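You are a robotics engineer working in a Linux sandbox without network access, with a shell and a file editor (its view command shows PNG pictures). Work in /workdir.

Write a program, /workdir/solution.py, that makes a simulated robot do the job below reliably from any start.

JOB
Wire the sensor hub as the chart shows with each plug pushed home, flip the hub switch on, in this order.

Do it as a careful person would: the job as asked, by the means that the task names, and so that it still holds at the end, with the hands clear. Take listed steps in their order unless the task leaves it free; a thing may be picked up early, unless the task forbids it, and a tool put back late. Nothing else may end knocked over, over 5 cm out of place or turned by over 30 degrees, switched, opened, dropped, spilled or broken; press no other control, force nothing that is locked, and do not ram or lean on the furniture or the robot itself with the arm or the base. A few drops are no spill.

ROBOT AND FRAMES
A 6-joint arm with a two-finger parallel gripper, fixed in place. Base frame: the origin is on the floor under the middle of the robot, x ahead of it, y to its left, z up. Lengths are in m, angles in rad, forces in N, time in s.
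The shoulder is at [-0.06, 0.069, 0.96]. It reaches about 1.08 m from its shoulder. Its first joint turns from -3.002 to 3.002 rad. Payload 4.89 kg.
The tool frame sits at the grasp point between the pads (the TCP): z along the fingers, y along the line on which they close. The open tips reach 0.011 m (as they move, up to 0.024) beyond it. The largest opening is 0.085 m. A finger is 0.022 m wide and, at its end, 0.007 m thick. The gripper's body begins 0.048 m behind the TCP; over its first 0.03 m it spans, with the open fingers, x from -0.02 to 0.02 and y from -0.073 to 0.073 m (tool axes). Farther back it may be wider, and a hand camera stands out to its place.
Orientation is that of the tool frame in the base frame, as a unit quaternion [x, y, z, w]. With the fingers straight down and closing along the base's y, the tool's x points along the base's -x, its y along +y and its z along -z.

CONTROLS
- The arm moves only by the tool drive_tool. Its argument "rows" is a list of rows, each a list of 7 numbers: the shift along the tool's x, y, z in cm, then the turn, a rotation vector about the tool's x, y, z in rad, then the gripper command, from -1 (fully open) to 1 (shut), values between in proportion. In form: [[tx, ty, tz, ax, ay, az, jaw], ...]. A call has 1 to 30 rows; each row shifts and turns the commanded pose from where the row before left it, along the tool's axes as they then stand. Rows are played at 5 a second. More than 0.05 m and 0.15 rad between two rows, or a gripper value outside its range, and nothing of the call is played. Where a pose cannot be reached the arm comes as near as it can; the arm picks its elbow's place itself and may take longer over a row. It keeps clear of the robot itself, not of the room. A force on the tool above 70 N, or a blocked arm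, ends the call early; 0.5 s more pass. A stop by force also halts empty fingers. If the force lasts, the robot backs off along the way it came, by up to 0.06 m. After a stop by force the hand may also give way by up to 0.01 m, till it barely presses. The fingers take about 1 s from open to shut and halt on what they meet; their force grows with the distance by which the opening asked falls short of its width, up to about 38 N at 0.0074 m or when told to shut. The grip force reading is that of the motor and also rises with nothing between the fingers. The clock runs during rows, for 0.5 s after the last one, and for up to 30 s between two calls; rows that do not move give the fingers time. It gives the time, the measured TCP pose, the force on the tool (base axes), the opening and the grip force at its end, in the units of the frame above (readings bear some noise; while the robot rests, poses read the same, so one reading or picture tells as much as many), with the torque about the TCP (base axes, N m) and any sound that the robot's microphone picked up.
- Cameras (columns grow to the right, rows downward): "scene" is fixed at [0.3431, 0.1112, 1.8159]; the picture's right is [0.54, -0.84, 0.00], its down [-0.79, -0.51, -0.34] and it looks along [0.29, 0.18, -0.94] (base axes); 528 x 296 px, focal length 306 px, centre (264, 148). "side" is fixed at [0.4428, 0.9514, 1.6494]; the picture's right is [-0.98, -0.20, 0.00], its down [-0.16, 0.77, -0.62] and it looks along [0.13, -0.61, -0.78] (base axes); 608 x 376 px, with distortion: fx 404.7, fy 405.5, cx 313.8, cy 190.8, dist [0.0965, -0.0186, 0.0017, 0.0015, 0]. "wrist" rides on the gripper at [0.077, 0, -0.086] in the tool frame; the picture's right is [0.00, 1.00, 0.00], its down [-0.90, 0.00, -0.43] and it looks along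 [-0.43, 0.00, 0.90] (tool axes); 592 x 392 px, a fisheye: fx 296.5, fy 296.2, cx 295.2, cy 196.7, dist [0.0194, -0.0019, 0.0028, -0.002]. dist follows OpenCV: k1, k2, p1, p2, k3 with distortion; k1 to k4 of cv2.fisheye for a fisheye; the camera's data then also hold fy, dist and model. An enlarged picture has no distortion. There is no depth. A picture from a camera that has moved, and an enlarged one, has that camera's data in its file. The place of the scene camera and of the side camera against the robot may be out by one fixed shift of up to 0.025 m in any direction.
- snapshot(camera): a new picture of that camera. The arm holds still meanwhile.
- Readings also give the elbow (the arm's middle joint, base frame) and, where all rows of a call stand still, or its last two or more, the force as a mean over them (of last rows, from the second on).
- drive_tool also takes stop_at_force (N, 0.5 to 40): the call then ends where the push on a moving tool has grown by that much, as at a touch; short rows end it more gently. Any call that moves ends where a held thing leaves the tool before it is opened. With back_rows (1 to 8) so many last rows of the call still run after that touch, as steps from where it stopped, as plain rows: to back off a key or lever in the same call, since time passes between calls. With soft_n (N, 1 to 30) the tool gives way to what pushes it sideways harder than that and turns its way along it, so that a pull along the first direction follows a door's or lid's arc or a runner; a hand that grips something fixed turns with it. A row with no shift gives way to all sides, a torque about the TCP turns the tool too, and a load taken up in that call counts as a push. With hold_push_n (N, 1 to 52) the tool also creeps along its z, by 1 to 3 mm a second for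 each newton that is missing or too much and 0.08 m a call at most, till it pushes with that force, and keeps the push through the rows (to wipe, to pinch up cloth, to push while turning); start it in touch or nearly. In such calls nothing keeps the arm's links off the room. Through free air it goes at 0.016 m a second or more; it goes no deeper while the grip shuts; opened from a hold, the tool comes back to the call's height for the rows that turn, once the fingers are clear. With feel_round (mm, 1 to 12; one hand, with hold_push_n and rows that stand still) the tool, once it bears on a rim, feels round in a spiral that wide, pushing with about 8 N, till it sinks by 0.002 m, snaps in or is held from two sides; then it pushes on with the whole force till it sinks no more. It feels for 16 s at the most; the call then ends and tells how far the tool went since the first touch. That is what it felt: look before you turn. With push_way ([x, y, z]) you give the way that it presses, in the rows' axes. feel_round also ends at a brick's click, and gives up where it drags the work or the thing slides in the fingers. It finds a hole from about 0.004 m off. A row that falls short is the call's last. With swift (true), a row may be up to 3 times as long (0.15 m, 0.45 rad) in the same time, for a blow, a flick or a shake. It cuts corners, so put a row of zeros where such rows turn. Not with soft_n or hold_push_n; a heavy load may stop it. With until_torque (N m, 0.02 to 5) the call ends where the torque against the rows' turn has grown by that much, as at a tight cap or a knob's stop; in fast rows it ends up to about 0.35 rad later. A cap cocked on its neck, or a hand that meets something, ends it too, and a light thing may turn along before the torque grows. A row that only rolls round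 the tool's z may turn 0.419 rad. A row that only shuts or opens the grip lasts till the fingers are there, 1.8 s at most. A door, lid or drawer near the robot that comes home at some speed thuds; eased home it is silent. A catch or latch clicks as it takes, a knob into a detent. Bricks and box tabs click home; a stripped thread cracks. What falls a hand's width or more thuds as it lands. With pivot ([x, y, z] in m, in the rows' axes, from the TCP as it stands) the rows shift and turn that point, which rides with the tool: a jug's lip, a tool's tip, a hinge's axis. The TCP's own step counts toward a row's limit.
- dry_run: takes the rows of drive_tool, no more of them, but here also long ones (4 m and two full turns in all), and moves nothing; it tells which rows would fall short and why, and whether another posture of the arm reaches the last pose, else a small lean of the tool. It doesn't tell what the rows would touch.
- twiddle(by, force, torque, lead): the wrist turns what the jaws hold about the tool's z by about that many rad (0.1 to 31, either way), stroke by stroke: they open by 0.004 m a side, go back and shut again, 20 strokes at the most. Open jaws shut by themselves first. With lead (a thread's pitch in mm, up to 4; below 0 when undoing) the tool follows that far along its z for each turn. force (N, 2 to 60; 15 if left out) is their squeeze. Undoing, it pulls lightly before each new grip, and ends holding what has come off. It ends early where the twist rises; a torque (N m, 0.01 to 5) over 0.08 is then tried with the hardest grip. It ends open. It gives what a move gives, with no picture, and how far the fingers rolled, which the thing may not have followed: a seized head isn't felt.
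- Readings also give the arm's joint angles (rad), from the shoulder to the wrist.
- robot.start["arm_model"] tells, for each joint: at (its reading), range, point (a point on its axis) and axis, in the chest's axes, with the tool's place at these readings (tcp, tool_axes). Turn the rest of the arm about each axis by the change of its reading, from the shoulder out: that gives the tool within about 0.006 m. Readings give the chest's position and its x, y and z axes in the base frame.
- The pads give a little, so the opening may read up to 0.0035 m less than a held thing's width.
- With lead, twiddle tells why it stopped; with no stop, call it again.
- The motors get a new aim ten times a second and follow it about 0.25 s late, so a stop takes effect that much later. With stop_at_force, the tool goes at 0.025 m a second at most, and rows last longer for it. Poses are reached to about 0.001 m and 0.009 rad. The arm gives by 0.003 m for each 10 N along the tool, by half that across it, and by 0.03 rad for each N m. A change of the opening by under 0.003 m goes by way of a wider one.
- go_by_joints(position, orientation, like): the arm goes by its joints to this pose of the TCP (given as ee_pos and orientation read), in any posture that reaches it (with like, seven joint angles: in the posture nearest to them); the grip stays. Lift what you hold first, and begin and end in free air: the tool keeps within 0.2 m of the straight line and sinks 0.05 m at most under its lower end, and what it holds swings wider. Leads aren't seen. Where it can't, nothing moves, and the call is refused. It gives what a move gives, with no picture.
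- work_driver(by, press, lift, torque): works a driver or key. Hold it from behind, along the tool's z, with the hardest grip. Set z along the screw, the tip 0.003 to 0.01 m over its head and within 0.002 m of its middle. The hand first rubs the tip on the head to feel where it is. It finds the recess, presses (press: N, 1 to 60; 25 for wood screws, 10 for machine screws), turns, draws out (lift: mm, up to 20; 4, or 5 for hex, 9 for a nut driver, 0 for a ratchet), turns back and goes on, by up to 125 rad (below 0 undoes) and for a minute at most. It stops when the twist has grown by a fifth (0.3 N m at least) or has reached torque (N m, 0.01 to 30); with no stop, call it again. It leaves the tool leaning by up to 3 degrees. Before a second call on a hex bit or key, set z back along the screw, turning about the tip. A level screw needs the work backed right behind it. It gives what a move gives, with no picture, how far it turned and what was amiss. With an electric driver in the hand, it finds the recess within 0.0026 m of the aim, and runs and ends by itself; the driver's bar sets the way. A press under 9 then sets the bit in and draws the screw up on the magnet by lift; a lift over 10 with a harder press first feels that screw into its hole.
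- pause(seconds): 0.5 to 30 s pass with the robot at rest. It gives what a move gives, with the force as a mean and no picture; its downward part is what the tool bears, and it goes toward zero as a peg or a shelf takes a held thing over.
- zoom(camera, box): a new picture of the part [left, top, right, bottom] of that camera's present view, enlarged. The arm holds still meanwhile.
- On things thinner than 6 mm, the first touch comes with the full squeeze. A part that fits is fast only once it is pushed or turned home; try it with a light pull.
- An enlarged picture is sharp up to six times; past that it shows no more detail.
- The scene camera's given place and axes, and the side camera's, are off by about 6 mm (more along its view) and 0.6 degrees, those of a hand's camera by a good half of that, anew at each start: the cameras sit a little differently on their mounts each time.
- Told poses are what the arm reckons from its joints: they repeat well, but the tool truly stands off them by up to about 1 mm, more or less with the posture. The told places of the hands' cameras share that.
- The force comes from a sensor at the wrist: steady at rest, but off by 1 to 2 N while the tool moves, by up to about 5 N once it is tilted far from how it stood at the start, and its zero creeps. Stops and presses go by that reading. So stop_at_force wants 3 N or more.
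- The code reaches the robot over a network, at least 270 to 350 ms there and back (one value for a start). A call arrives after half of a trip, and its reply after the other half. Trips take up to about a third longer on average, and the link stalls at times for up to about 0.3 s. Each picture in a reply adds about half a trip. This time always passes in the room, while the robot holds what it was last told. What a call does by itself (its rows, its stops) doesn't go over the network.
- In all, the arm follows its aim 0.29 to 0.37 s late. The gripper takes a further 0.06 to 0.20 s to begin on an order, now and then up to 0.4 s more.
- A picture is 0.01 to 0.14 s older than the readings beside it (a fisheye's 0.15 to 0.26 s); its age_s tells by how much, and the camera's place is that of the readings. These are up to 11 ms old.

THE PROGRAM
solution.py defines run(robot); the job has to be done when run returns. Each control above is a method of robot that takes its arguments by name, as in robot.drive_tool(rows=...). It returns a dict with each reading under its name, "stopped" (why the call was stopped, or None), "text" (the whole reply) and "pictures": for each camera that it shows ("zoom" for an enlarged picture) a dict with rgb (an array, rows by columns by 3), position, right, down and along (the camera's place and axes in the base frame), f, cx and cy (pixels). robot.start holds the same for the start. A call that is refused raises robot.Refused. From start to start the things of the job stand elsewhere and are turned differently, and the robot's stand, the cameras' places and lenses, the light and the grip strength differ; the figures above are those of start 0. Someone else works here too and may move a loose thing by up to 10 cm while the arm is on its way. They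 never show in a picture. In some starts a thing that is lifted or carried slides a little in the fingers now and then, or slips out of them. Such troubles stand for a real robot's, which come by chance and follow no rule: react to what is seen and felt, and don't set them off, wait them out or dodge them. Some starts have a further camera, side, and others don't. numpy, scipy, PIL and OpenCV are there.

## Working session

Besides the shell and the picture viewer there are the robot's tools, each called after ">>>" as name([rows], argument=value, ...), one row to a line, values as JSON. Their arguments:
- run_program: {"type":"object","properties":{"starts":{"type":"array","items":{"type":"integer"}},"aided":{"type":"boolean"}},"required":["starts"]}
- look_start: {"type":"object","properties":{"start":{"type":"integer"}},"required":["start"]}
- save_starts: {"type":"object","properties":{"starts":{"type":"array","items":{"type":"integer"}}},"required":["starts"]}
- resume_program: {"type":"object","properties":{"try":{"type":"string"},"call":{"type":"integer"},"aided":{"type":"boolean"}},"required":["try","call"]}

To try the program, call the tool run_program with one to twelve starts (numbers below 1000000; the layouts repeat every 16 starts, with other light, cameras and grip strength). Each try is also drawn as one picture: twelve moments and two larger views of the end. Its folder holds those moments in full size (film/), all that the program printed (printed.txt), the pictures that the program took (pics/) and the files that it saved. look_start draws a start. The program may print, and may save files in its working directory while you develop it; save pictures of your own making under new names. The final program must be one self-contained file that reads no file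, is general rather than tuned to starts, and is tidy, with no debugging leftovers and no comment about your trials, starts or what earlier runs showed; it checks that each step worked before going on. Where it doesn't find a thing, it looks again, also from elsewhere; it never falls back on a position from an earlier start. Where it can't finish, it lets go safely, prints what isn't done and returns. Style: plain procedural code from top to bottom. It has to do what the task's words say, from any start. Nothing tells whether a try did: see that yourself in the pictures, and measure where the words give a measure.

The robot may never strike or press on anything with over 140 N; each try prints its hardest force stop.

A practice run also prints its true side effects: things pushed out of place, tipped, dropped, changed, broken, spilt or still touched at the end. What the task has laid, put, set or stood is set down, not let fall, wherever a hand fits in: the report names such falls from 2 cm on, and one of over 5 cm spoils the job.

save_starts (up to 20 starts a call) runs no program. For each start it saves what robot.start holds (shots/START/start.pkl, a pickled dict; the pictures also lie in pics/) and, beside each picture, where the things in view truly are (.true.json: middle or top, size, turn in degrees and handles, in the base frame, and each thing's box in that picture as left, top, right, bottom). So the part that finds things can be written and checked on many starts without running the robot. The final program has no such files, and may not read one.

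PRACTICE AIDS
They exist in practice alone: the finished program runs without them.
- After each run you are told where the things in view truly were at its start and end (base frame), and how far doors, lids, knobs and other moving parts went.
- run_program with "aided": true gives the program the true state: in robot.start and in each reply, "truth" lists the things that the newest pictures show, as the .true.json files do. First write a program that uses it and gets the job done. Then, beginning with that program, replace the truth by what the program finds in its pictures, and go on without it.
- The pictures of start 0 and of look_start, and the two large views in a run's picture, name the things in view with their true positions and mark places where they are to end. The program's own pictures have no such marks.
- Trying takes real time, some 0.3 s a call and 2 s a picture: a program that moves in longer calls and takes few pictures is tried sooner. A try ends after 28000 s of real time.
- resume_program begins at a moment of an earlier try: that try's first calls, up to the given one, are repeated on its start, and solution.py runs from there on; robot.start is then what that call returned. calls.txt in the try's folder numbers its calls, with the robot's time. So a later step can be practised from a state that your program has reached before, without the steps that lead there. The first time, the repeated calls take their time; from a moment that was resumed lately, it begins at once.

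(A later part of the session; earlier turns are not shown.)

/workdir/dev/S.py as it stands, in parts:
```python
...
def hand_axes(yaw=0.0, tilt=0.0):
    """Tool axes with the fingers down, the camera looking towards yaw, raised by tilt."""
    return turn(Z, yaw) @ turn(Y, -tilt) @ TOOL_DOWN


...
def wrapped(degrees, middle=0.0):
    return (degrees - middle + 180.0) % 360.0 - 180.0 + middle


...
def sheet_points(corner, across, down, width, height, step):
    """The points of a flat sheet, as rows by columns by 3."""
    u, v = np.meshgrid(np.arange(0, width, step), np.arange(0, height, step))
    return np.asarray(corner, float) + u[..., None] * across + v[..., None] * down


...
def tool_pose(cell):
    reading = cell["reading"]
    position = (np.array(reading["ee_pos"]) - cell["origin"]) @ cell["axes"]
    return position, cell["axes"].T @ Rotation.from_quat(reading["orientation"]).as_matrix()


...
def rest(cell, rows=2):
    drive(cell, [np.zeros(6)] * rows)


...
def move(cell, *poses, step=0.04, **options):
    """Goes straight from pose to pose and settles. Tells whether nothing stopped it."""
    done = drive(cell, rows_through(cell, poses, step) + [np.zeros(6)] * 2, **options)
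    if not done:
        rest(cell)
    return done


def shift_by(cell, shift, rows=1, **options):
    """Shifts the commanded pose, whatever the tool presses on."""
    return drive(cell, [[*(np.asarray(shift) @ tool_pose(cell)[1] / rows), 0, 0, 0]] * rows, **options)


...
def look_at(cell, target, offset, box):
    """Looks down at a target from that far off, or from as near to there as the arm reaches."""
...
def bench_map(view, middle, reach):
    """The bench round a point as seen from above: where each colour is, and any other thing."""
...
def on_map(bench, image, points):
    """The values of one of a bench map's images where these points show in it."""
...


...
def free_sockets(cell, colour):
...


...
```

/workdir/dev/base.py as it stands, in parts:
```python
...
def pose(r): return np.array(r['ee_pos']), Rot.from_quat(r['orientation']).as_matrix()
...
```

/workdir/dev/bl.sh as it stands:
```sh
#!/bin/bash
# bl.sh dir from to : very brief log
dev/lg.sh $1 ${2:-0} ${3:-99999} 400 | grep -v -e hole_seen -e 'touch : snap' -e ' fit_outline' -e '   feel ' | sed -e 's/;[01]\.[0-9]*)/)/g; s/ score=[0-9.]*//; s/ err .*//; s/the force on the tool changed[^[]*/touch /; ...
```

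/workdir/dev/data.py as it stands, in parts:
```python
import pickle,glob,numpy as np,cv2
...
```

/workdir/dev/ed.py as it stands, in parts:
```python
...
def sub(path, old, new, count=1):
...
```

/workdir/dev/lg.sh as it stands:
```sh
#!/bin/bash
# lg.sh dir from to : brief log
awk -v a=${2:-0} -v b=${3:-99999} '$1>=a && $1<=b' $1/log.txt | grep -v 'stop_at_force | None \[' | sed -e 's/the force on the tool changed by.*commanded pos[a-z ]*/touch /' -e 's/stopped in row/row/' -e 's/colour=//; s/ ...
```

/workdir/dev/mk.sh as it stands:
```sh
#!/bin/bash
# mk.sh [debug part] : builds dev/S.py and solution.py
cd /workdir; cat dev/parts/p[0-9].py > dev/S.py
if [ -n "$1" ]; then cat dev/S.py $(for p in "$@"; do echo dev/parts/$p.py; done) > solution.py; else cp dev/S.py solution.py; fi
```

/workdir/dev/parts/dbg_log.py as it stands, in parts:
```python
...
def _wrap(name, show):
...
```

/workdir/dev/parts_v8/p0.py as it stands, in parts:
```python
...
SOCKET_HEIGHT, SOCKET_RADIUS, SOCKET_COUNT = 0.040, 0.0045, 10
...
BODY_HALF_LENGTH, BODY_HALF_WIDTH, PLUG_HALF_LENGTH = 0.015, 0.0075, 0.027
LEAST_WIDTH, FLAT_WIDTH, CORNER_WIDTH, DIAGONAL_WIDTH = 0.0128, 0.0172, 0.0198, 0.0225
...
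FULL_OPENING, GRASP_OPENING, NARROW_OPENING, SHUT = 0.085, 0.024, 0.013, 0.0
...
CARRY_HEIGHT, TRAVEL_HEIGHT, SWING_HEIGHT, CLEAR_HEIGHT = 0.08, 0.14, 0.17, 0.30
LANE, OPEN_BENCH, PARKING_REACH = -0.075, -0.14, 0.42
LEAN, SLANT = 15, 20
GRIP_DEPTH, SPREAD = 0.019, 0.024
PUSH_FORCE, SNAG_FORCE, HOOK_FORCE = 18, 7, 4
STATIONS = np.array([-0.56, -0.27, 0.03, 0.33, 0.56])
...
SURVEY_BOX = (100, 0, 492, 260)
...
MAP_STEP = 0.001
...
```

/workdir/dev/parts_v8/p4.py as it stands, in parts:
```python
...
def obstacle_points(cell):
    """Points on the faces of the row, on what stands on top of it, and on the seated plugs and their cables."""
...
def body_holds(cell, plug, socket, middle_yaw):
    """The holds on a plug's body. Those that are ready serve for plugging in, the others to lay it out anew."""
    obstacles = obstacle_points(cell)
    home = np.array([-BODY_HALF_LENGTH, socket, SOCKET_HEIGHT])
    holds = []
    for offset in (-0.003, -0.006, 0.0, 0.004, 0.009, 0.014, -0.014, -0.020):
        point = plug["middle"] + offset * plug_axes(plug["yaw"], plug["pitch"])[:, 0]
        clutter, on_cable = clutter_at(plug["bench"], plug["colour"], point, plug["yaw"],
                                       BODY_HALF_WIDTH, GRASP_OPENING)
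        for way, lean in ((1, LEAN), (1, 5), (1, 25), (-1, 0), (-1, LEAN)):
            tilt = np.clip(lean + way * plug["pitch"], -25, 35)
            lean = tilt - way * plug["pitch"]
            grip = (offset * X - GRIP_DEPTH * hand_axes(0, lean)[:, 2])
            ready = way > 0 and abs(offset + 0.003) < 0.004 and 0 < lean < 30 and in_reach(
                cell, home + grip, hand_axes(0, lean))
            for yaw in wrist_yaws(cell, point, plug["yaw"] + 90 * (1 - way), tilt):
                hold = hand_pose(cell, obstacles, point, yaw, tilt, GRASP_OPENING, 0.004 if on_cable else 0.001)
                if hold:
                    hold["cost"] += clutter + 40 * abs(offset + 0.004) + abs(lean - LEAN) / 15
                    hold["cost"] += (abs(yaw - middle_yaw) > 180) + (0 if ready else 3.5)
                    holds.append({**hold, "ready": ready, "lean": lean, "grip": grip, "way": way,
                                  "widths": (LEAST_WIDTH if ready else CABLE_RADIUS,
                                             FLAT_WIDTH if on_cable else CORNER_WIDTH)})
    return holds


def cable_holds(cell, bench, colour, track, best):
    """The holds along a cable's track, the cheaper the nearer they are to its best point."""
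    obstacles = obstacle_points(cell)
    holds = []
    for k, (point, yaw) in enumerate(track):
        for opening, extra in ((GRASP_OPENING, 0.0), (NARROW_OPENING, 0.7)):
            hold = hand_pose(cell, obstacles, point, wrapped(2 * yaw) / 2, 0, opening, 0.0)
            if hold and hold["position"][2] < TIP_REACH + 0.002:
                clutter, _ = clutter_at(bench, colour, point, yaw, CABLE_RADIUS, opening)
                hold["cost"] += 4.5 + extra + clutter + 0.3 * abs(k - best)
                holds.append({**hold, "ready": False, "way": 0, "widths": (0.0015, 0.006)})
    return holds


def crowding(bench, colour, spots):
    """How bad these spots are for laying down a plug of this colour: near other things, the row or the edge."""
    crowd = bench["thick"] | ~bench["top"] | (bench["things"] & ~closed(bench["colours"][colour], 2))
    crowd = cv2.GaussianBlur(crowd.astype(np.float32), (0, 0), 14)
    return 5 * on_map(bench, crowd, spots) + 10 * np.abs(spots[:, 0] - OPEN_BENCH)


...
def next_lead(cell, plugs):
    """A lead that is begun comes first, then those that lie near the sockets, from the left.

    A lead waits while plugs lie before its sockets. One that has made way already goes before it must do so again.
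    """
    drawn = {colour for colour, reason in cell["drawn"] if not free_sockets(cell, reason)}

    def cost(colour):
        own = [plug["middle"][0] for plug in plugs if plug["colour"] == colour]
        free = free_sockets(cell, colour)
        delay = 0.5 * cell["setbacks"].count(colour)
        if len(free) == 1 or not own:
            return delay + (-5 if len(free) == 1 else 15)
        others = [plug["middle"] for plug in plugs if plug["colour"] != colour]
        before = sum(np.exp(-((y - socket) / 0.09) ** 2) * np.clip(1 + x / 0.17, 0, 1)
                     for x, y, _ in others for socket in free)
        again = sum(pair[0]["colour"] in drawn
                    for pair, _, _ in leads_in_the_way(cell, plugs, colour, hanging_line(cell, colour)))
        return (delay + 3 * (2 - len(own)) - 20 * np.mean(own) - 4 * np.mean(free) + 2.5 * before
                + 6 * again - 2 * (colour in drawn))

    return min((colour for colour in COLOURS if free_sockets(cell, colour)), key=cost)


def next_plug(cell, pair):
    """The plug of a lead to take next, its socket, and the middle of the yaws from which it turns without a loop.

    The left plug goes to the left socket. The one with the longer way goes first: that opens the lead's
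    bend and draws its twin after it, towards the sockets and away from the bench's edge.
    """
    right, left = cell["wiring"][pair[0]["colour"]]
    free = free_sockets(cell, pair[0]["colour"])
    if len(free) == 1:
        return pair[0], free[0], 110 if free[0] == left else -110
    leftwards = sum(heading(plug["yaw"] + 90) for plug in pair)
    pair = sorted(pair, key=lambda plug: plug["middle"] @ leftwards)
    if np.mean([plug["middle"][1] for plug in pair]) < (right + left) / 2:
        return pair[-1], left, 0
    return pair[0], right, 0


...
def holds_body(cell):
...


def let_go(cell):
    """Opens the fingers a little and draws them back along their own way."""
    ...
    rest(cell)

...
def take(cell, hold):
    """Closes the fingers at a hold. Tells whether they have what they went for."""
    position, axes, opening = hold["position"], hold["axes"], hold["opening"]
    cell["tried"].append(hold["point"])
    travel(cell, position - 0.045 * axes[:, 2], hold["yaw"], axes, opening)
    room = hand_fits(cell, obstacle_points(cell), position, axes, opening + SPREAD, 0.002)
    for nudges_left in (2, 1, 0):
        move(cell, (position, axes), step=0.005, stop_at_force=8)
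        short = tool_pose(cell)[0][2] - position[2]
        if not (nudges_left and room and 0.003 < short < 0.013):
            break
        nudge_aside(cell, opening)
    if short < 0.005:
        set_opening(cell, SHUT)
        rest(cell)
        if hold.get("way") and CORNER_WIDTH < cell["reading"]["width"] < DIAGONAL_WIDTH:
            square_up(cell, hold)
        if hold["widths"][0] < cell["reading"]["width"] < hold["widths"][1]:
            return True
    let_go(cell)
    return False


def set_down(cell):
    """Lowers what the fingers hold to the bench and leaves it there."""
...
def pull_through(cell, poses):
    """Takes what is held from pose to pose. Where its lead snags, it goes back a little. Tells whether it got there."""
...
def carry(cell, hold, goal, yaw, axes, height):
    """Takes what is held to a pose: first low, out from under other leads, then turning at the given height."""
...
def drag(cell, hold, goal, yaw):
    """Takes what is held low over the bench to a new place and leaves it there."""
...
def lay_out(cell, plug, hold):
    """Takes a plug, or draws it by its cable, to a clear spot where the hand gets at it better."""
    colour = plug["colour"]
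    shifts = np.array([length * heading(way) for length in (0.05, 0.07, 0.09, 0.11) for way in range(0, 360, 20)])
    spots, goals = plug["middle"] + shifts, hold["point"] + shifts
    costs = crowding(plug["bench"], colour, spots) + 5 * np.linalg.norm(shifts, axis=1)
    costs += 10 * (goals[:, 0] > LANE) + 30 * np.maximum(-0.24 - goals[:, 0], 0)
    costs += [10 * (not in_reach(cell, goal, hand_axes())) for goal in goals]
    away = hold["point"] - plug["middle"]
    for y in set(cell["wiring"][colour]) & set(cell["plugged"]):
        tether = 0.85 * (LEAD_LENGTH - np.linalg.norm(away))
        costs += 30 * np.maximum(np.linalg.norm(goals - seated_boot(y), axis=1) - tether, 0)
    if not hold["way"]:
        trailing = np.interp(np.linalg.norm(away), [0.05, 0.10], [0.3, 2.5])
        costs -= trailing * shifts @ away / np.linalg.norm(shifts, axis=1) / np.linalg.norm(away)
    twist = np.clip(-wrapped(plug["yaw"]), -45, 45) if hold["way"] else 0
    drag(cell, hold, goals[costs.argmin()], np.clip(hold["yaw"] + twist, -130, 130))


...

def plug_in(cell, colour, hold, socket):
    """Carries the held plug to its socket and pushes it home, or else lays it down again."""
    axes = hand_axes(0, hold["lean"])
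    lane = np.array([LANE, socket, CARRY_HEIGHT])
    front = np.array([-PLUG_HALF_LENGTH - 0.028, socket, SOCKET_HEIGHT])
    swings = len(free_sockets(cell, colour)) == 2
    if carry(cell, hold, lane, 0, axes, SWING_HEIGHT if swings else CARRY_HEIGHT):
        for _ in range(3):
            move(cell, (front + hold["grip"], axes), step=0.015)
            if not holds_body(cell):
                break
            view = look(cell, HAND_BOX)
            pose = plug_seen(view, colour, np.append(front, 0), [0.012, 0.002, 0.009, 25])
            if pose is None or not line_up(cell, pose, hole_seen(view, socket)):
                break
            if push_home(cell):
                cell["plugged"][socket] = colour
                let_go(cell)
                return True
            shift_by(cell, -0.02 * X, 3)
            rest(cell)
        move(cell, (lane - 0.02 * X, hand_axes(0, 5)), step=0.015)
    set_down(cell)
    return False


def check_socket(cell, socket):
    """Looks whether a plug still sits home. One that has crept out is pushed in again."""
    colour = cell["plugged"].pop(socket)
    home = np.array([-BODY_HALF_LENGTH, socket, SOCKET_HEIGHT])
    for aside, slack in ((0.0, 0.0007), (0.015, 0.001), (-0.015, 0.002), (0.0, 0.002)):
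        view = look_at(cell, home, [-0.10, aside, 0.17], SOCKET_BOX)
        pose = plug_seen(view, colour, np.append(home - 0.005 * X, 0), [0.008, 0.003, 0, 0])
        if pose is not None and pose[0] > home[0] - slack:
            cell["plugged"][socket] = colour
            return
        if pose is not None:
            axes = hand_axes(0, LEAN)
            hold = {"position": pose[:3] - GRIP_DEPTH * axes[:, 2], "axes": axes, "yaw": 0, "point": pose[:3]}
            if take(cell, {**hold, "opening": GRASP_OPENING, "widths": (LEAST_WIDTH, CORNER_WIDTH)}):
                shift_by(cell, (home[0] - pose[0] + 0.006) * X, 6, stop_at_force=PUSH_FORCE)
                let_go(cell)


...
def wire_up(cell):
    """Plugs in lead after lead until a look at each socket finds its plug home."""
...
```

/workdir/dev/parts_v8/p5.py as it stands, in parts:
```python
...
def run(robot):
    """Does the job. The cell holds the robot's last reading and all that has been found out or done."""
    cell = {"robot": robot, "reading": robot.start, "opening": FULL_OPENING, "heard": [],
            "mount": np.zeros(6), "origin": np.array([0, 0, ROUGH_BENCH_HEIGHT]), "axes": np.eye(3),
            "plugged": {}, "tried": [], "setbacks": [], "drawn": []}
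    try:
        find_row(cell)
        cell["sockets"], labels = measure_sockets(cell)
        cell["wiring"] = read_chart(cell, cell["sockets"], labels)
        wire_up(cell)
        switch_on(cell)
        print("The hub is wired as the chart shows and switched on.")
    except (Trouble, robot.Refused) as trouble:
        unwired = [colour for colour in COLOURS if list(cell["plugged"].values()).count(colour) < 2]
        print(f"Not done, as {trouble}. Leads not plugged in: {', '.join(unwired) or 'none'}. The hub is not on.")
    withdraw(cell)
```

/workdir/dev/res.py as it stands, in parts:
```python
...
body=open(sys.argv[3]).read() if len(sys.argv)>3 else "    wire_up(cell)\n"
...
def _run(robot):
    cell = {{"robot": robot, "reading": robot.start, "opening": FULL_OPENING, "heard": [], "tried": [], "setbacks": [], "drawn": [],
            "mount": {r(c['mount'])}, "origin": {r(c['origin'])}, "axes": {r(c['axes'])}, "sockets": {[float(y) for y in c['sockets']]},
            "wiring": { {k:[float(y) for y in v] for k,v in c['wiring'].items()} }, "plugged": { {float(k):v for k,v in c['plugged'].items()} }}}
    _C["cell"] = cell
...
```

View /workdir/dev/g1.png

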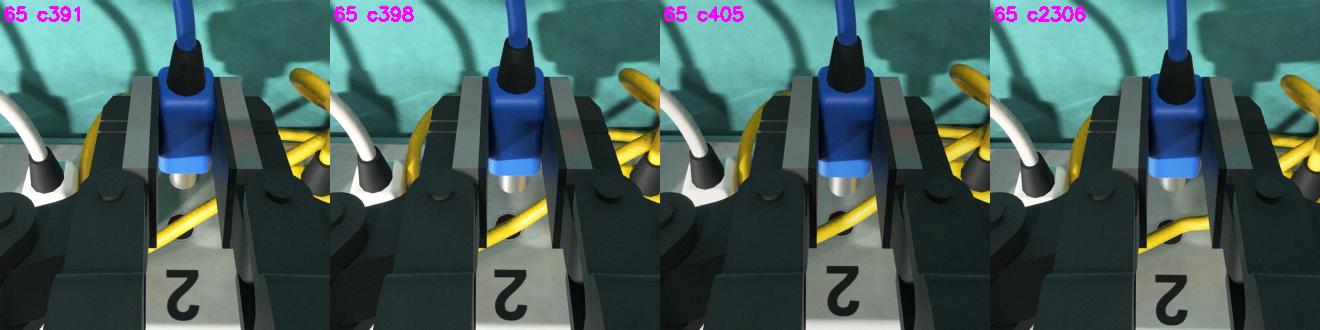

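View /workdir/dev/g.png

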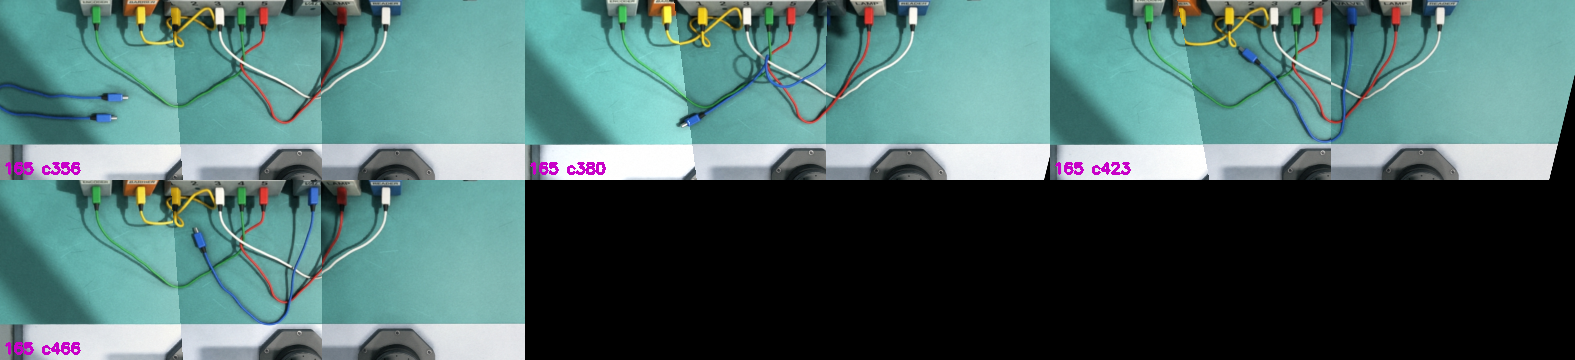

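```bash
cd /workdir && cat > dev/e41.py <<'E'
import sys; sys.path.insert(0,'dev')
from ed import *
sub('p0.py','PUSH_FORCE, SNAG_FORCE, HOOK_FORCE = 18, 7, 4','PUSH_FORCE, PULL_FORCE, SNAG_FORCE, HOOK_FORCE = 18, 28, 7, 4')
sub('p4.py','''def crowding(bench''','''def seated_hold(middle):
    """The hold on a plug that is in a socket."""
    axes = hand_axes(0, LEAN)
    return {"position": middle - GRIP_DEPTH * axes[:, 2], "axes": axes, "yaw": 0, "point": middle,
            "opening": GRASP_OPENING, "way": 0, "widths": (LEAST_WIDTH, CORNER_WIDTH)}


def crowding(bench''')
sub('p4.py','if hold.get("way") and','if hold["way"] and')
sub('p4.py','''        if pose is not None:
            axes = hand_axes(0, LEAN)
            hold = {"position": pose[:3] - GRIP_DEPTH * axes[:, 2], "axes": axes, "yaw": 0, "point": pose[:3]}
            if take(cell, {**hold, "opening": GRASP_OPENING, "widths": (LEAST_WIDTH, CORNER_WIDTH)}):
                shift_by(cell, (home[0] - pose[0] + 0.006) * X, 6, stop_at_force=PUSH_FORCE)
                let_go(cell)
''','''        if pose is not None and take(cell, seated_hold(pose[:3])):
            shift_by(cell, (home[0] - pose[0] + 0.006) * X, 6, stop_at_force=PUSH_FORCE)
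            let_go(cell)
''')
sub('p4.py','''def plug_in(cell, colour, hold, socket):''','''def unplug(cell, socket, bench):
    """Pulls a plug, lifts it to draw its lead straight and lays it on the open bench. Tells whether it came out."""
    hold = seated_hold(np.array([-BODY_HALF_LENGTH - 0.003, socket, SOCKET_HEIGHT]))
    if not take(cell, hold):
        return False
    if not (shift_by(cell, -0.03 * X, 8, stop_at_force=PULL_FORCE) and holds_body(cell)):
        let_go(cell)
        return False
    spots = sheet_points([OPEN_BENCH - 0.06, socket - 0.08, 0.0], X, Y, 0.04, 0.16, 0.01).reshape(-1, 3)
    goal = spots[crowding(bench, cell["plugged"].pop(socket), spots).argmin()]
    pull_through(cell, [(np.array([LANE - 0.02, socket, CARRY_HEIGHT]), hold["axes"]),
                        (goal + (SWING_HEIGHT + 0.05) * Z, hold["axes"]), (goal + CARRY_HEIGHT * Z, hold["axes"])])
    set_down(cell)
    return True


def clear_socket(cell, colour, socket):
    """If another lead lies across a socket, takes out its nearer plug. That lead then waits for this socket."""
    bench = bench_map(look_at(cell, [LANE, socket, 0.0], 0.38 * Z, SURVEY_BOX), [OPEN_BENCH, socket], 0.2)
    front = sheet_points([-0.03, socket - 0.015, SOCKET_HEIGHT], X, Y, 0.03, 0.03, MAP_STEP)
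    share, _, y, other = max(((on_map(bench, bench["cables"][other], front).mean(), -abs(y - socket), y, other)
                              for y, other in cell["plugged"].items() if bench and other != colour), default=[0] * 4)
    if share > 0.02 and unplug(cell, y, bench):
        cell["waiting"].append((other, socket))


def plug_in(cell, colour, hold, socket):''')
sub('p4.py','''    swings = len(free_sockets(cell, colour)) == 2
    if carry(cell, hold, lane, 0, axes, SWING_HEIGHT if swings else CARRY_HEIGHT):
        for _ in range(3):
''','''    swings = len(free_sockets(cell, colour)) == 2
    misses = 0
    if carry(cell, hold, lane, 0, axes, SWING_HEIGHT if swings else CARRY_HEIGHT):
        while misses < 3:
''')
sub('p4.py','''            shift_by(cell, -0.02 * X, 3)
            rest(cell)
        move(cell, (lane - 0.02 * X, hand_axes(0, 5)), step=0.015)
    set_down(cell)
    return False''','''            misses += 1
            shift_by(cell, -0.02 * X, 3)
            rest(cell)
        move(cell, (lane - 0.02 * X, hand_axes(0, 5)), step=0.015)
    set_down(cell)
    if misses > 1:
        clear_socket(cell, colour, socket)
    return False''')
sub('p4.py','''    drawn = {colour for colour, reason in cell["drawn"] if not free_sockets(cell, reason)}
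''','''    drawn = {colour for colour, reason in cell["drawn"] if not free_sockets(cell, reason)}
    waiting = {colour for colour, socket in cell["waiting"] if socket not in cell["plugged"]}
''')
sub('p4.py','delay = 0.5 * cell["setbacks"].count(colour)','delay = 0.5 * cell["setbacks"].count(colour) + 15 * (colour in waiting)')
sub('p5.py','"setbacks": [], "drawn": []}','"setbacks": [], "drawn": [], "waiting": []}')
E
python3 dev/e41.py && sed -i 's/"drawn": \[\],$/"drawn": [], "waiting": [],/' dev/res.py && grep -n waiting dev/res.py | cut -c1-60 && cat >> dev/parts/dbg_log.py <<'E'
_wrap("unplug", lambda a, o: [o, a[1], tool_pose(a[0])[0]])
_wrap("clear_socket", lambda a, o: [a[1], a[2], a[0]["waiting"]])
E
cat > dev/body2.py <<'E'
    cell["opening"] = GRASP_OPENING
    cell["setbacks"] = ["green", "red", "yellow", "blue"]
    globals()["MOST_ATTEMPTS"] = 14
    try:
        clear_socket(cell, "blue", cell["wiring"]["blue"][1])
        wire_up(cell)
    except Trouble: pass
E
python3 dev/res.py 028_start165 416 dev/body2.py; python3 dev/lint.py; awk 'length>120' dev/S.py
```

```text
10:    cell = {{"robot": robot, "reading": robot.start, "ope
{np.float64(0.30725640811528476): 'green', np.float64(0.016499175968863786): 'green', np.float64(-0.2735720260242543): 'white', np.float64(0.05664147321872539): 'white', np.float64(-0.19344139759006923): 'red', np.float64(-0.023338197652460268): 'red', np.float64(0.2269889312263213): 'yellow', np.float64(0.13672385136383158): 'yellow', np.float64(-0.11334745993729783): 'blue'}
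unused top []
1461 lines
```

>>> resume_program(try="028_start165", call=416)

```text
start 165: the program ran to its end; ended at 1687 s after 233 calls; force stops 0; side effects: none; picture: runs/029_start165/film.png
truly, at the start (base frame, m): green lead middle [0.622, 0.128, 0.743]; green plug middle [0.649, 0.263, 0.747], turned 69.0 degrees; green plug middle [0.687, 0.25, 0.747], turned 73.0 degrees; yellow lead middle [0.484, 0.048, 0.741]; yellow plug middle [0.531, 0.178, 0.747], turned -47.0 degrees; yellow plug middle [0.567, 0.159, 0.748], turned 60.0 degrees; blue lead middle [0.547, 0.694, 0.743]; blue plug middle [0.538, 0.556, 0.747], turned 95.0 degrees; blue plug middle [0.578, 0.56, 0.747], turned 103.0 degrees; red lead middle [0.697, 0.52, 0.743]; red plug middle [0.635, 0.402, 0.747], turned 63.0 degrees; red plug middle [0.67, 0.383, 0.747], turned 62.0 degrees; white lead middle [0.581, 0.274, 0.743]; white plug middle [0.545, 0.407, 0.747], turned 95.0 degrees; white plug middle [0.585, 0.412, 0.747], turned 99.0 degrees; hub switch middle [0.79, 0.285, 0.823], turned to 0.0 degrees (shut 0.0, open 90.0)
truly, at the end (base frame, m): green lead middle [0.618, 0.442, 0.759]; green plug middle [0.725, 0.6, 0.78], turned -16.0 degrees; green plug middle [0.725, 0.31, 0.78], turned 86.0 degrees; yellow lead middle [0.693, 0.435, 0.797]; yellow plug middle [0.725, 0.52, 0.78], turned 88.0 degrees; yellow plug middle [0.725, 0.43, 0.78], turned -90.0 degrees; blue lead middle [0.6, 0.293, 0.761]; blue plug middle [0.725, 0.18, 0.78], turned -148.0 degrees; blue plug middle [0.725, 0.39, 0.78], turned -107.0 degrees; red lead middle [0.61, 0.214, 0.761]; red plug middle [0.725, 0.1, 0.78], turned 3.0 degrees; red plug middle [0.725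, 0.27, 0.78], turned 67.0 degrees; white lead middle [0.627, 0.182, 0.771]; white plug middle [0.725, 0.349, 0.78], turned -89.0 degrees; white plug middle [0.725, 0.02, 0.78], turned 76.0 degrees; hub switch middle [0.79, 0.285, 0.823], turned to 0.0 degrees (shut 0.0, open 90.0)
truly, parts that move: hub switch turns from 0 (shut) to 90 (open) degrees: 0 at the start, 0 to 0 on the way, 0 at the end
plugged 10 setbacks ['green', 'red', 'yellow', 'blue', 'blue', 'yellow', 'yellow', 'yellow', 'yellow'] t 1686.1
```

```bash
cd /workdir; dev/bl.sh runs/029_start165 0 9999 0 | cut -c1-150 | head -50; python3 dev/mos.py 029_start165
```

```text
1155 c7 take True {yaw=0 point=[-18 136 40] way=0} tilt 15 w 15.0
1157 c8 None heard: pop [-52 136 58] F -0 0 1 w 15.0
1177 c10 row 13: touch [-179 55 29] F -0 0 2 w 15.0
1184 c14 unplug True 0.137 [-189 56 67]
1184 c14 clear_socket blue 0.097 ((yellow 0.097))
1223 c37 next_plug blue [-79 102] 0.097 110
1230 c41 close_look {blue [-80 101 7] yaw=50 pitch=-0}
1241 c45 take True {yaw=44 pitch=0 point=[-110 65 2] cost=5 - way=0} tilt 0 w 3.2
1248 c47 row 6: touch [-164 110 30] F -0 -0 1 w 3.2
1255 c51 lay_out [-164 109 70]
1271 c58 next_plug blue [-128 143] 0.097 110
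1279 c62 close_look {blue [-127 143 8] yaw=56 pitch=-4}
1290 c66 take True {yaw=56 pitch=10 point=[-129 140 9] cost=0.040 R l15 way=1} tilt 10 w 14.7
1305 c71 row 5: touch [-31 96 57] F -0 -1 4 w 14.7
1314 c75 plug_in blue True
1329 c82 next_plug yellow [-169 51] 0.137 -110
1336 c86 close_look {yellow [-169 52 8] yaw=-43 pitch=1}
1347 c90 take True {yaw=-43 pitch=16 point=[-184 66 7] cost=5 - l15 way=1} tilt 16 w 14.7
1354 c92 row 4: touch [-149 126 41] F -1 -1 0 w 14.7
1361 c96 lay_out [-149 126 81]
1377 c103 next_plug yellow [-133 120] 0.137 -110
1385 c107 close_look {yellow [-132 117 9] yaw=-37 pitch=1}
1395 c111 take True {yaw=-37 pitch=16 point=[-121 109 9] cost=9 - l15 way=1} tilt 16 w 15.0
1407 c116 lay_out [-130 158 67]
1424 c123 next_plug yellow [-159 124] 0.137 -110
1432 c127 close_look {yellow [-158 123 14] yaw=-8 pitch=14}
1442 c131 take True {yaw=-8 pitch=29 point=[-150 122 16] cost=5 - l15 way=1} tilt 30 w 15.7
1449 c133 row 6: touch [-124 165 39] F 0 0 1 w 15.7
1456 c137 lay_out [-124 165 78]
1471 c144 next_plug yellow [-158 123] 0.137 -110
1479 c148 close_look {yellow [-157 122 12] yaw=11 pitch=7}
1495 c156 square_up [-167 128 36] 17.1
1495 c156 take True {yaw=11 pitch=22 point=[-157 122 12] cost=3 R l15 way=1} tilt 22 w 17.1
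1515 c163 plug_in yellow False
1532 c170 next_plug yellow [-97 111] 0.137 -110
1540 c174 close_look {yellow [-97 110 9] yaw=-14 pitch=6}
1550 c178 take True {yaw=-14 pitch=21 point=[-100 111 9] cost=0.590 R l15 way=1} tilt 22 w 15.0
1564 c183 row 7: touch [-34 136 61] F -2 -0 -1 w 14.7
1593 c190 row 7: touch [-34 136 61] F -3 -0 -0 w 14.7
1622 c197 row 6: touch [-39 136 60] F -2 -0 -0 w 14.7
1633 c201 plug_in yellow True
1669 c224 take True {yaw=0 point=[-15 225 40] way=0} tilt 15 w 15.0
```

View /workdir/dev/g.png

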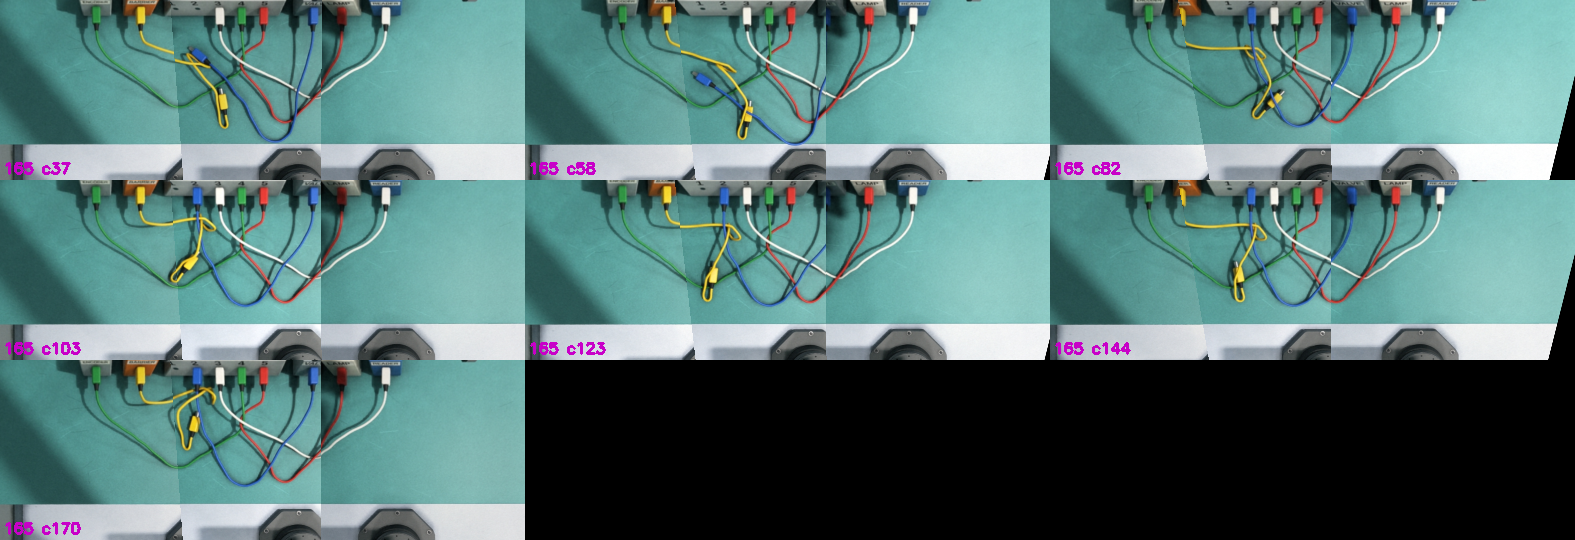

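```bash
cd /workdir && rm -rf dev/parts_v9 && mkdir dev/parts_v9 && cp dev/parts/p?.py dev/parts_v9/; cat > dev/t37.py <<'E'
import glob,re
for f in sorted(glob.glob('runs/02[258]*/log.txt')):
    out=[]; mid=None
    for l in open(f):
        m=re.search(r'next_plug (\w+) \[.*\] (\S+) (-?\d+)',l)
        if m: mid=int(m[3])
        m=re.search(r'take True \{yaw=(\S+) .*ready=True',l)
        if m: yaw=float(m[1])
        m=re.search(r'plug_in (\w+) True',l)
        if m and abs(yaw-mid)>180: out.append((m[1],round(yaw),mid))
    print(f[5:-8],out)
E
python3 dev/t37.py
```

```text
022_start128 []
022_start130 [('blue', -183, 110)]
022_start131 []
022_start132 []
022_start133 []
022_start134 []
022_start135 []
022_start137 []
022_start138 [('blue', -155, 110)]
022_start139 []
022_start141 []
022_start143 []
025_start144 []
025_start150 []
025_start154 [('blue', -120, 110)]
028_start155 []
028_start156 []
028_start157 []
028_start158 []
028_start159 []
028_start160 []
028_start161 []
028_start162 []
028_start163 []
028_start164 [('yellow', 134, -110)]
028_start165 [('yellow', 159, -110)]
028_start166 []
```

```bash
cd /workdir && cat > dev/e42.py <<'E'
import sys; sys.path.insert(0,'dev')
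from ed import *
sub('p4.py','''    """The holds on a plug's body. Those that are ready serve for plugging in, the others to lay it out anew."""
    obstacles = obstacle_points(cell)
    home = np.array([-BODY_HALF_LENGTH, socket, SOCKET_HEIGHT])
''','''    """The holds on a plug's body. Those that are ready serve for plugging in, the others to lay it out anew.

    A hold from which the wrist can only turn the plug the long way round would twist the lead into a loop.
    """
    obstacles = obstacle_points(cell)
    home = np.array([-BODY_HALF_LENGTH, socket, SOCKET_HEIGHT])
    winding = wrapped(plug["yaw"], middle_yaw)
    twist = np.clip(winding - np.clip(winding, -45, 45), -110, 110) - winding
''')
sub('p4.py','''(abs(yaw - middle_yaw) > 180) + (0 if ready else 3.5)
                    holds.append({**hold, "ready": ready, "lean": lean, "grip": grip, "way": way,
''','''4.2 * (abs(yaw + twist) > 200) + (0 if ready else 3.5)
                    holds.append({**hold, "ready": ready, "lean": lean, "grip": grip, "way": way, "twist": twist,
''')
sub('p4.py','"ready": False, "way": 0, "widths"','"ready": False, "way": 0, "twist": 0, "widths"')
sub('p4.py','''    twist = np.clip(-wrapped(plug["yaw"]), -45, 45) if hold["way"] else 0
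    drag(cell, hold, goals[costs.argmin()], np.clip(hold["yaw"] + twist, -130, 130))''','''    drag(cell, hold, goals[costs.argmin()], np.clip(hold["yaw"] + hold["twist"], -130, 130))''')
sub('p4.py','110 if free[0] == left else -110','80 if free[0] == left else -80')
sub('p4.py','can only turn the plug the long way round','can only turn the plug the wrong way round')
E
python3 dev/e42.py; dev/bl.sh runs/028_start165 860 930 1 | cut -c1-150; cat > dev/body3.py <<'E'
    cell["setbacks"] = ["green", "red", "yellow"]
    globals()["MOST_ATTEMPTS"] = 3
    globals()["check_socket"] = lambda *a: None
    try: wire_up(cell)
    except Trouble: pass
E
python3 dev/res.py 028_start165 336 dev/body3.py; python3 dev/lint.py; awk 'length>120' dev/S.py; sed -n 322,338p runs/028_start165/calls.txt | tr '\n' ';'
```

```text
 868 c326 HOOKED 6 [-91 95 299]
 880 c332 survey b(-163,271,-88) b(-204,293,-88) y(-222,228,160)
 880 c332 next_plug yellow [-221 228] 0.137 -110
 887 c336 close_look {yellow [-221 228 7] yaw=158 pitch=0}
 901 c340 take True {yaw=158 pitch=15 point=[-218 227 7] cost=1 R l15 way=1} tilt 15 w 15.0
 929 c349 plug_in yellow True
{np.float64(0.30725640811528476): 'green', np.float64(0.016499175968863786): 'green', np.float64(-0.2735720260242543): 'white', np.float64(0.05664147321872539): 'white', np.float64(-0.19344139759006923): 'red', np.float64(-0.023338197652460268): 'red', np.float64(0.2269889312263213): 'yellow'}
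unused top []
1465 lines
322 855.4 s drive_tool;323 857.7 s drive_tool;324 859.1 s drive_tool;325 866.1 s drive_tool;326 868.8 s drive_tool;327 872.0 s drive_tool;328 872.3 s zoom;329 875.8 s drive_tool;330 876.1 s zoom;331 880.1 s drive_tool;332 880.4 s zoom;333 884.1 s drive_tool;334 884.4 s zoom;335 887.4 s drive_tool;336 887.7 s zoom;337 894.8 s drive_tool;338 898.0 s drive_tool;
```

>>> resume_program(try="028_start165", call=326)

```text
start 165: the program ran to its end; ended at 1055 s after 67 calls; force stops 0; side effects: none; picture: runs/030_start165/film.png
truly, at the start (base frame, m): green lead middle [0.622, 0.128, 0.743]; green plug middle [0.649, 0.263, 0.747], turned 69.0 degrees; green plug middle [0.687, 0.25, 0.747], turned 73.0 degrees; yellow lead middle [0.484, 0.048, 0.741]; yellow plug middle [0.531, 0.178, 0.747], turned -47.0 degrees; yellow plug middle [0.567, 0.159, 0.748], turned 60.0 degrees; blue lead middle [0.547, 0.694, 0.743]; blue plug middle [0.538, 0.556, 0.747], turned 95.0 degrees; blue plug middle [0.578, 0.56, 0.747], turned 103.0 degrees; red lead middle [0.697, 0.52, 0.743]; red plug middle [0.635, 0.402, 0.747], turned 63.0 degrees; red plug middle [0.67, 0.383, 0.747], turned 62.0 degrees; white lead middle [0.581, 0.274, 0.743]; white plug middle [0.545, 0.407, 0.747], turned 95.0 degrees; white plug middle [0.585, 0.412, 0.747], turned 99.0 degrees; hub switch middle [0.79, 0.285, 0.823], turned to 0.0 degrees (shut 0.0, open 90.0)
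truly, at the end (base frame, m): green lead middle [0.618, 0.441, 0.759]; green plug middle [0.725, 0.599, 0.78], turned -98.0 degrees; green plug middle [0.725, 0.31, 0.78], turned 93.0 degrees; yellow lead middle [0.692, 0.442, 0.781]; yellow plug middle [0.724, 0.519, 0.78], turned 103.0 degrees; yellow plug middle [0.725, 0.43, 0.78], turned 33.0 degrees; blue lead middle [0.619, 0.3, 0.776]; blue plug middle [0.725, 0.18, 0.779], turned -179.0 degrees; blue plug middle [0.544, 0.465, 0.748], turned -155.0 degrees; red lead middle [0.61, 0.214, 0.762]; red plug middle [0.725, 0.1, 0.78], turned 3.0 degrees; red plug middle [0.725, 0.27, 0.78], turned 58.0 degrees; white lead middle [0.627, 0.182, 0.771]; white plug middle [0.725, 0.35, 0.78], turned -89.0 degrees; white plug middle [0.725, 0.02, 0.78], turned 101.0 degrees; hub switch middle [0.79, 0.285, 0.823], turned to 0.0 degrees (shut 0.0, open 90.0)
truly, parts that move: hub switch turns from 0 (shut) to 90 (open) degrees: 0 at the start, 0 to 0 on the way, 0 at the end
plugged 9 setbacks ['green', 'red', 'yellow', 'yellow'] t 1054.5
```

```bash
cd /workdir; d=$(ls -d runs/03*165 | tail -1); dev/bl.sh $d 0 9999 1 | cut -c1-170 | head -40; python3 dev/mos.py ${d#runs/}
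```

```text
 881 c6 survey b(-164,271,-88) b(-204,294,-88) y(-222,228,160)
 881 c6 next_plug yellow [-222 227] 0.137 -80
 889 c10 close_look {yellow [-221 227 7] yaw=159 pitch=0.499}
 899 c14 take True {yaw=-20 pitch=14 point=[-219 226 7] cost=3 - l15 way=-1 twist=90} tilt 15 w 14.7
 908 c16 row 7: touch [-134 155 30] F -0 -0 0 w 15.0
 916 c20 lay_out [-134 156 70]
 933 c27 survey b(-163,271,-88) b(-204,294,-88) y(-158,174,-144)
 933 c27 next_plug yellow [-157 173] 0.137 -80
 941 c31 close_look {yellow [-156 171 10] yaw=-142 pitch=0.942}
 955 c35 take True {yaw=-136 pitch=15 point=[-151 175 9] cost=4 R l15 way=1 twist=45} tilt 16 w 15.0
 980 c43 plug_in yellow True
 994 c50 survey b(-204,293,-88) b(-164,271,-88)
 994 c50 next_plug blue [-204 292] -0.113 0
1002 c54 close_look {blue [-204 293 9] yaw=-89 pitch=2}
1014 c58 take True {yaw=-89 pitch=17 point=[-204 296 9] cost=0.040 R l15 way=1 twist=45} tilt 17 w 15.0
1054 c67 plug_in blue True
```

View /workdir/dev/g.png

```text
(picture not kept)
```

```bash
cd /workdir && cp dev/parts_v9/p?.py dev/parts/ && dev/mk.sh && python3 dev/lint.py && cmp solution.py dev/S.py && python3 -m py_compile solution.py && awk 'length>120' solution.py; grep -n -e 'open(' -e pickle -e truth -e 'print(' solution.py; diff dev/solution_v7_clean.py solution.py
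```

```text
unused top []
1461 lines
1457:        print("The hub is wired as the chart shows and switched on.")
1460:        print(f"Not done, as {trouble}. Leads not plugged in: {', '.join(unwired) or 'none'}. The hub is not on.")
19c19
< LEAST_WIDTH, FLAT_WIDTH, CORNER_WIDTH = 0.0128, 0.0172, 0.0198
---
> LEAST_WIDTH, FLAT_WIDTH, CORNER_WIDTH, DIAGONAL_WIDTH = 0.0128, 0.0172, 0.0198, 0.0225
21a22
> PLUG_CHROMAS = np.array([(0.9, -0.1), (0.1, -0.9), (-0.85, -0.55), (-0.55, 0.5), (0.0, 0.0)])
33c34
< LEAN = 15
---
> LEAN, SLANT = 15, 20
35c36
< PUSH_FORCE, SNAG_FORCE, HOOK_FORCE = 18, 7, 4
---
> PUSH_FORCE, PULL_FORCE, SNAG_FORCE, HOOK_FORCE = 18, 28, 7, 4
37c38
< MOST_ATTEMPTS = 60
---
> MOST_ATTEMPTS = 80
812,815c813,816
<     top = sheet_points([-0.009, -0.004, BODY_HALF_WIDTH], X, Y, 0.018, 0.008, 0.001)
<     masks = hues(sample(view, pose[:3] + top @ plug_axes(0, pose[3]).T))
<     masks["white"] = ~np.any(list(masks.values()), 0)
<     return pose if score > OUTLINE_SCORE and max(masks, key=lambda name: masks[name].mean()) == colour else None
---
>     top = sheet_points([-0.013, -0.004, BODY_HALF_WIDTH], X, Y, 0.026, 0.008, 0.001)
>     tint = chroma(sample(view, pose[:3] + top @ plug_axes(0, pose[3]).T).mean((0, 1)))
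>     nearest = COLOURS[np.linalg.norm(PLUG_CHROMAS - tint, axis=1).argmin()]
>     return pose if score > OUTLINE_SCORE and nearest == colour else None
884,885c885,886
< def hand_pose(cell, obstacles, point, yaw, pitch, opening, floor):
<     """A pose for taking hold round a point, its tips over the floor, rolled as little as the obstacles allow."""
---
> def hand_pose(cell, obstacles, point, yaw, pitch, opening, floor, slant=0):
>     """A pose for taking hold round a point, its tips over the floor, rolled as near to a slant as there is room for."""
888c889
<     for roll in sorted(range(-24, 25, 4), key=abs):
---
>     for roll in sorted(range(-24, 25, 4), key=lambda roll: abs(abs(roll) - slant)):
894,895c895,896
<             return {"position": position, "axes": axes, "yaw": yaw, "point": point, "opening": opening,
<                     "cost": abs(roll) / 12 + 100 * short + 2.5 * repeats(cell, point)}
---
>             return {"position": position, "axes": axes, "yaw": yaw, "pitch": pitch, "point": point,
>                     "opening": opening, "cost": abs(roll) / 12 + 100 * short + 2.5 * repeats(cell, point)}
950a952,958
> def seated_hold(middle):
>     """The hold on a plug that is in a socket."""
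>     axes = hand_axes(0, LEAN)
>     return {"position": middle - GRIP_DEPTH * axes[:, 2], "axes": axes, "yaw": 0, "point": middle,
>             "opening": GRASP_OPENING, "way": 0, "widths": (LEAST_WIDTH, CORNER_WIDTH)}
> 
> 
1037a1046
>     waiting = {colour for colour, socket in cell["waiting"] if socket not in cell["plugged"]}
1042c1051
<         delay = 0.5 * cell["setbacks"].count(colour)
---
>         delay = 0.5 * cell["setbacks"].count(colour) + 15 * (colour in waiting)
1101a1111,1121
> def square_up(cell, hold):
>     """Grips a plug that stands on its edge anew, from a slant, which rolls it flat between the pads."""
>     opening = GRASP_OPENING + 0.003
>     slanted = hand_pose(cell, obstacle_points(cell), hold["point"], hold["yaw"], hold["pitch"], opening, 0.001, SLANT)
>     if slanted:
>         set_opening(cell, opening)
>         move(cell, (slanted["position"], slanted["axes"]), step=0.005, stop_at_force=8)
>         set_opening(cell, SHUT)
>         rest(cell)
> 
> 
1116a1137,1138
>         if hold["way"] and CORNER_WIDTH < cell["reading"]["width"] < DIAGONAL_WIDTH:
>             square_up(cell, hold)
1248a1271,1296
> def unplug(cell, socket, bench):
>     """Pulls a plug, lifts it to draw its lead straight and lays it on the open bench. Tells whether it came out."""
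>     hold = seated_hold(np.array([-BODY_HALF_LENGTH - 0.003, socket, SOCKET_HEIGHT]))
>     if not take(cell, hold):
>         return False
>     if not (shift_by(cell, -0.03 * X, 8, stop_at_force=PULL_FORCE) and holds_body(cell)):
>         let_go(cell)
>         return False
>     spots = sheet_points([OPEN_BENCH - 0.06, socket - 0.08, 0.0], X, Y, 0.04, 0.16, 0.01).reshape(-1, 3)
>     goal = spots[crowding(bench, cell["plugged"].pop(socket), spots).argmin()]
>     pull_through(cell, [(np.array([LANE - 0.02, socket, CARRY_HEIGHT]), hold["axes"]),
>                         (goal + (SWING_HEIGHT + 0.05) * Z, hold["axes"]), (goal + CARRY_HEIGHT * Z, hold["axes"])])
>     set_down(cell)
>     return True
> 
> 
> def clear_socket(cell, colour, socket):
>     """If another lead lies across a socket, takes out its nearer plug. That lead then waits for this socket."""
>     bench = bench_map(look_at(cell, [LANE, socket, 0.0], 0.38 * Z, SURVEY_BOX), [OPEN_BENCH, socket], 0.2)
>     front = sheet_points([-0.03, socket - 0.015, SOCKET_HEIGHT], X, Y, 0.03, 0.03, MAP_STEP)
>     share, _, y, other = max(((on_map(bench, bench["cables"][other], front).mean(), -abs(y - socket), y, other)
>                               for y, other in cell["plugged"].items() if bench and other != colour), default=[0] * 4)
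>     if share > 0.02 and unplug(cell, y, bench):
>         cell["waiting"].append((other, socket))
> 
> 
1254a1303
>     misses = 0
1256c1305
<         for _ in range(3):
---
>         while misses < 3:
1267a1317
>             misses += 1
1271a1322,1323
>     if misses > 1:
>         clear_socket(cell, colour, socket)
1285,1290c1337,1339
<         if pose is not None:
<             axes = hand_axes(0, LEAN)
<             hold = {"position": pose[:3] - GRIP_DEPTH * axes[:, 2], "axes": axes, "yaw": 0, "point": pose[:3]}
<             if take(cell, {**hold, "opening": GRASP_OPENING, "widths": (LEAST_WIDTH, CORNER_WIDTH)}):
<                 shift_by(cell, (home[0] - pose[0] + 0.006) * X, 6, stop_at_force=PUSH_FORCE)
<                 let_go(cell)
---
>         if pose is not None and take(cell, seated_hold(pose[:3])):
>             shift_by(cell, (home[0] - pose[0] + 0.006) * X, 6, stop_at_force=PUSH_FORCE)
>             let_go(cell)
1401c1450
<             "plugged": {}, "tried": [], "setbacks": [], "drawn": []}
---
>             "plugged": {}, "tried": [], "setbacks": [], "drawn": [], "waiting": []}
```

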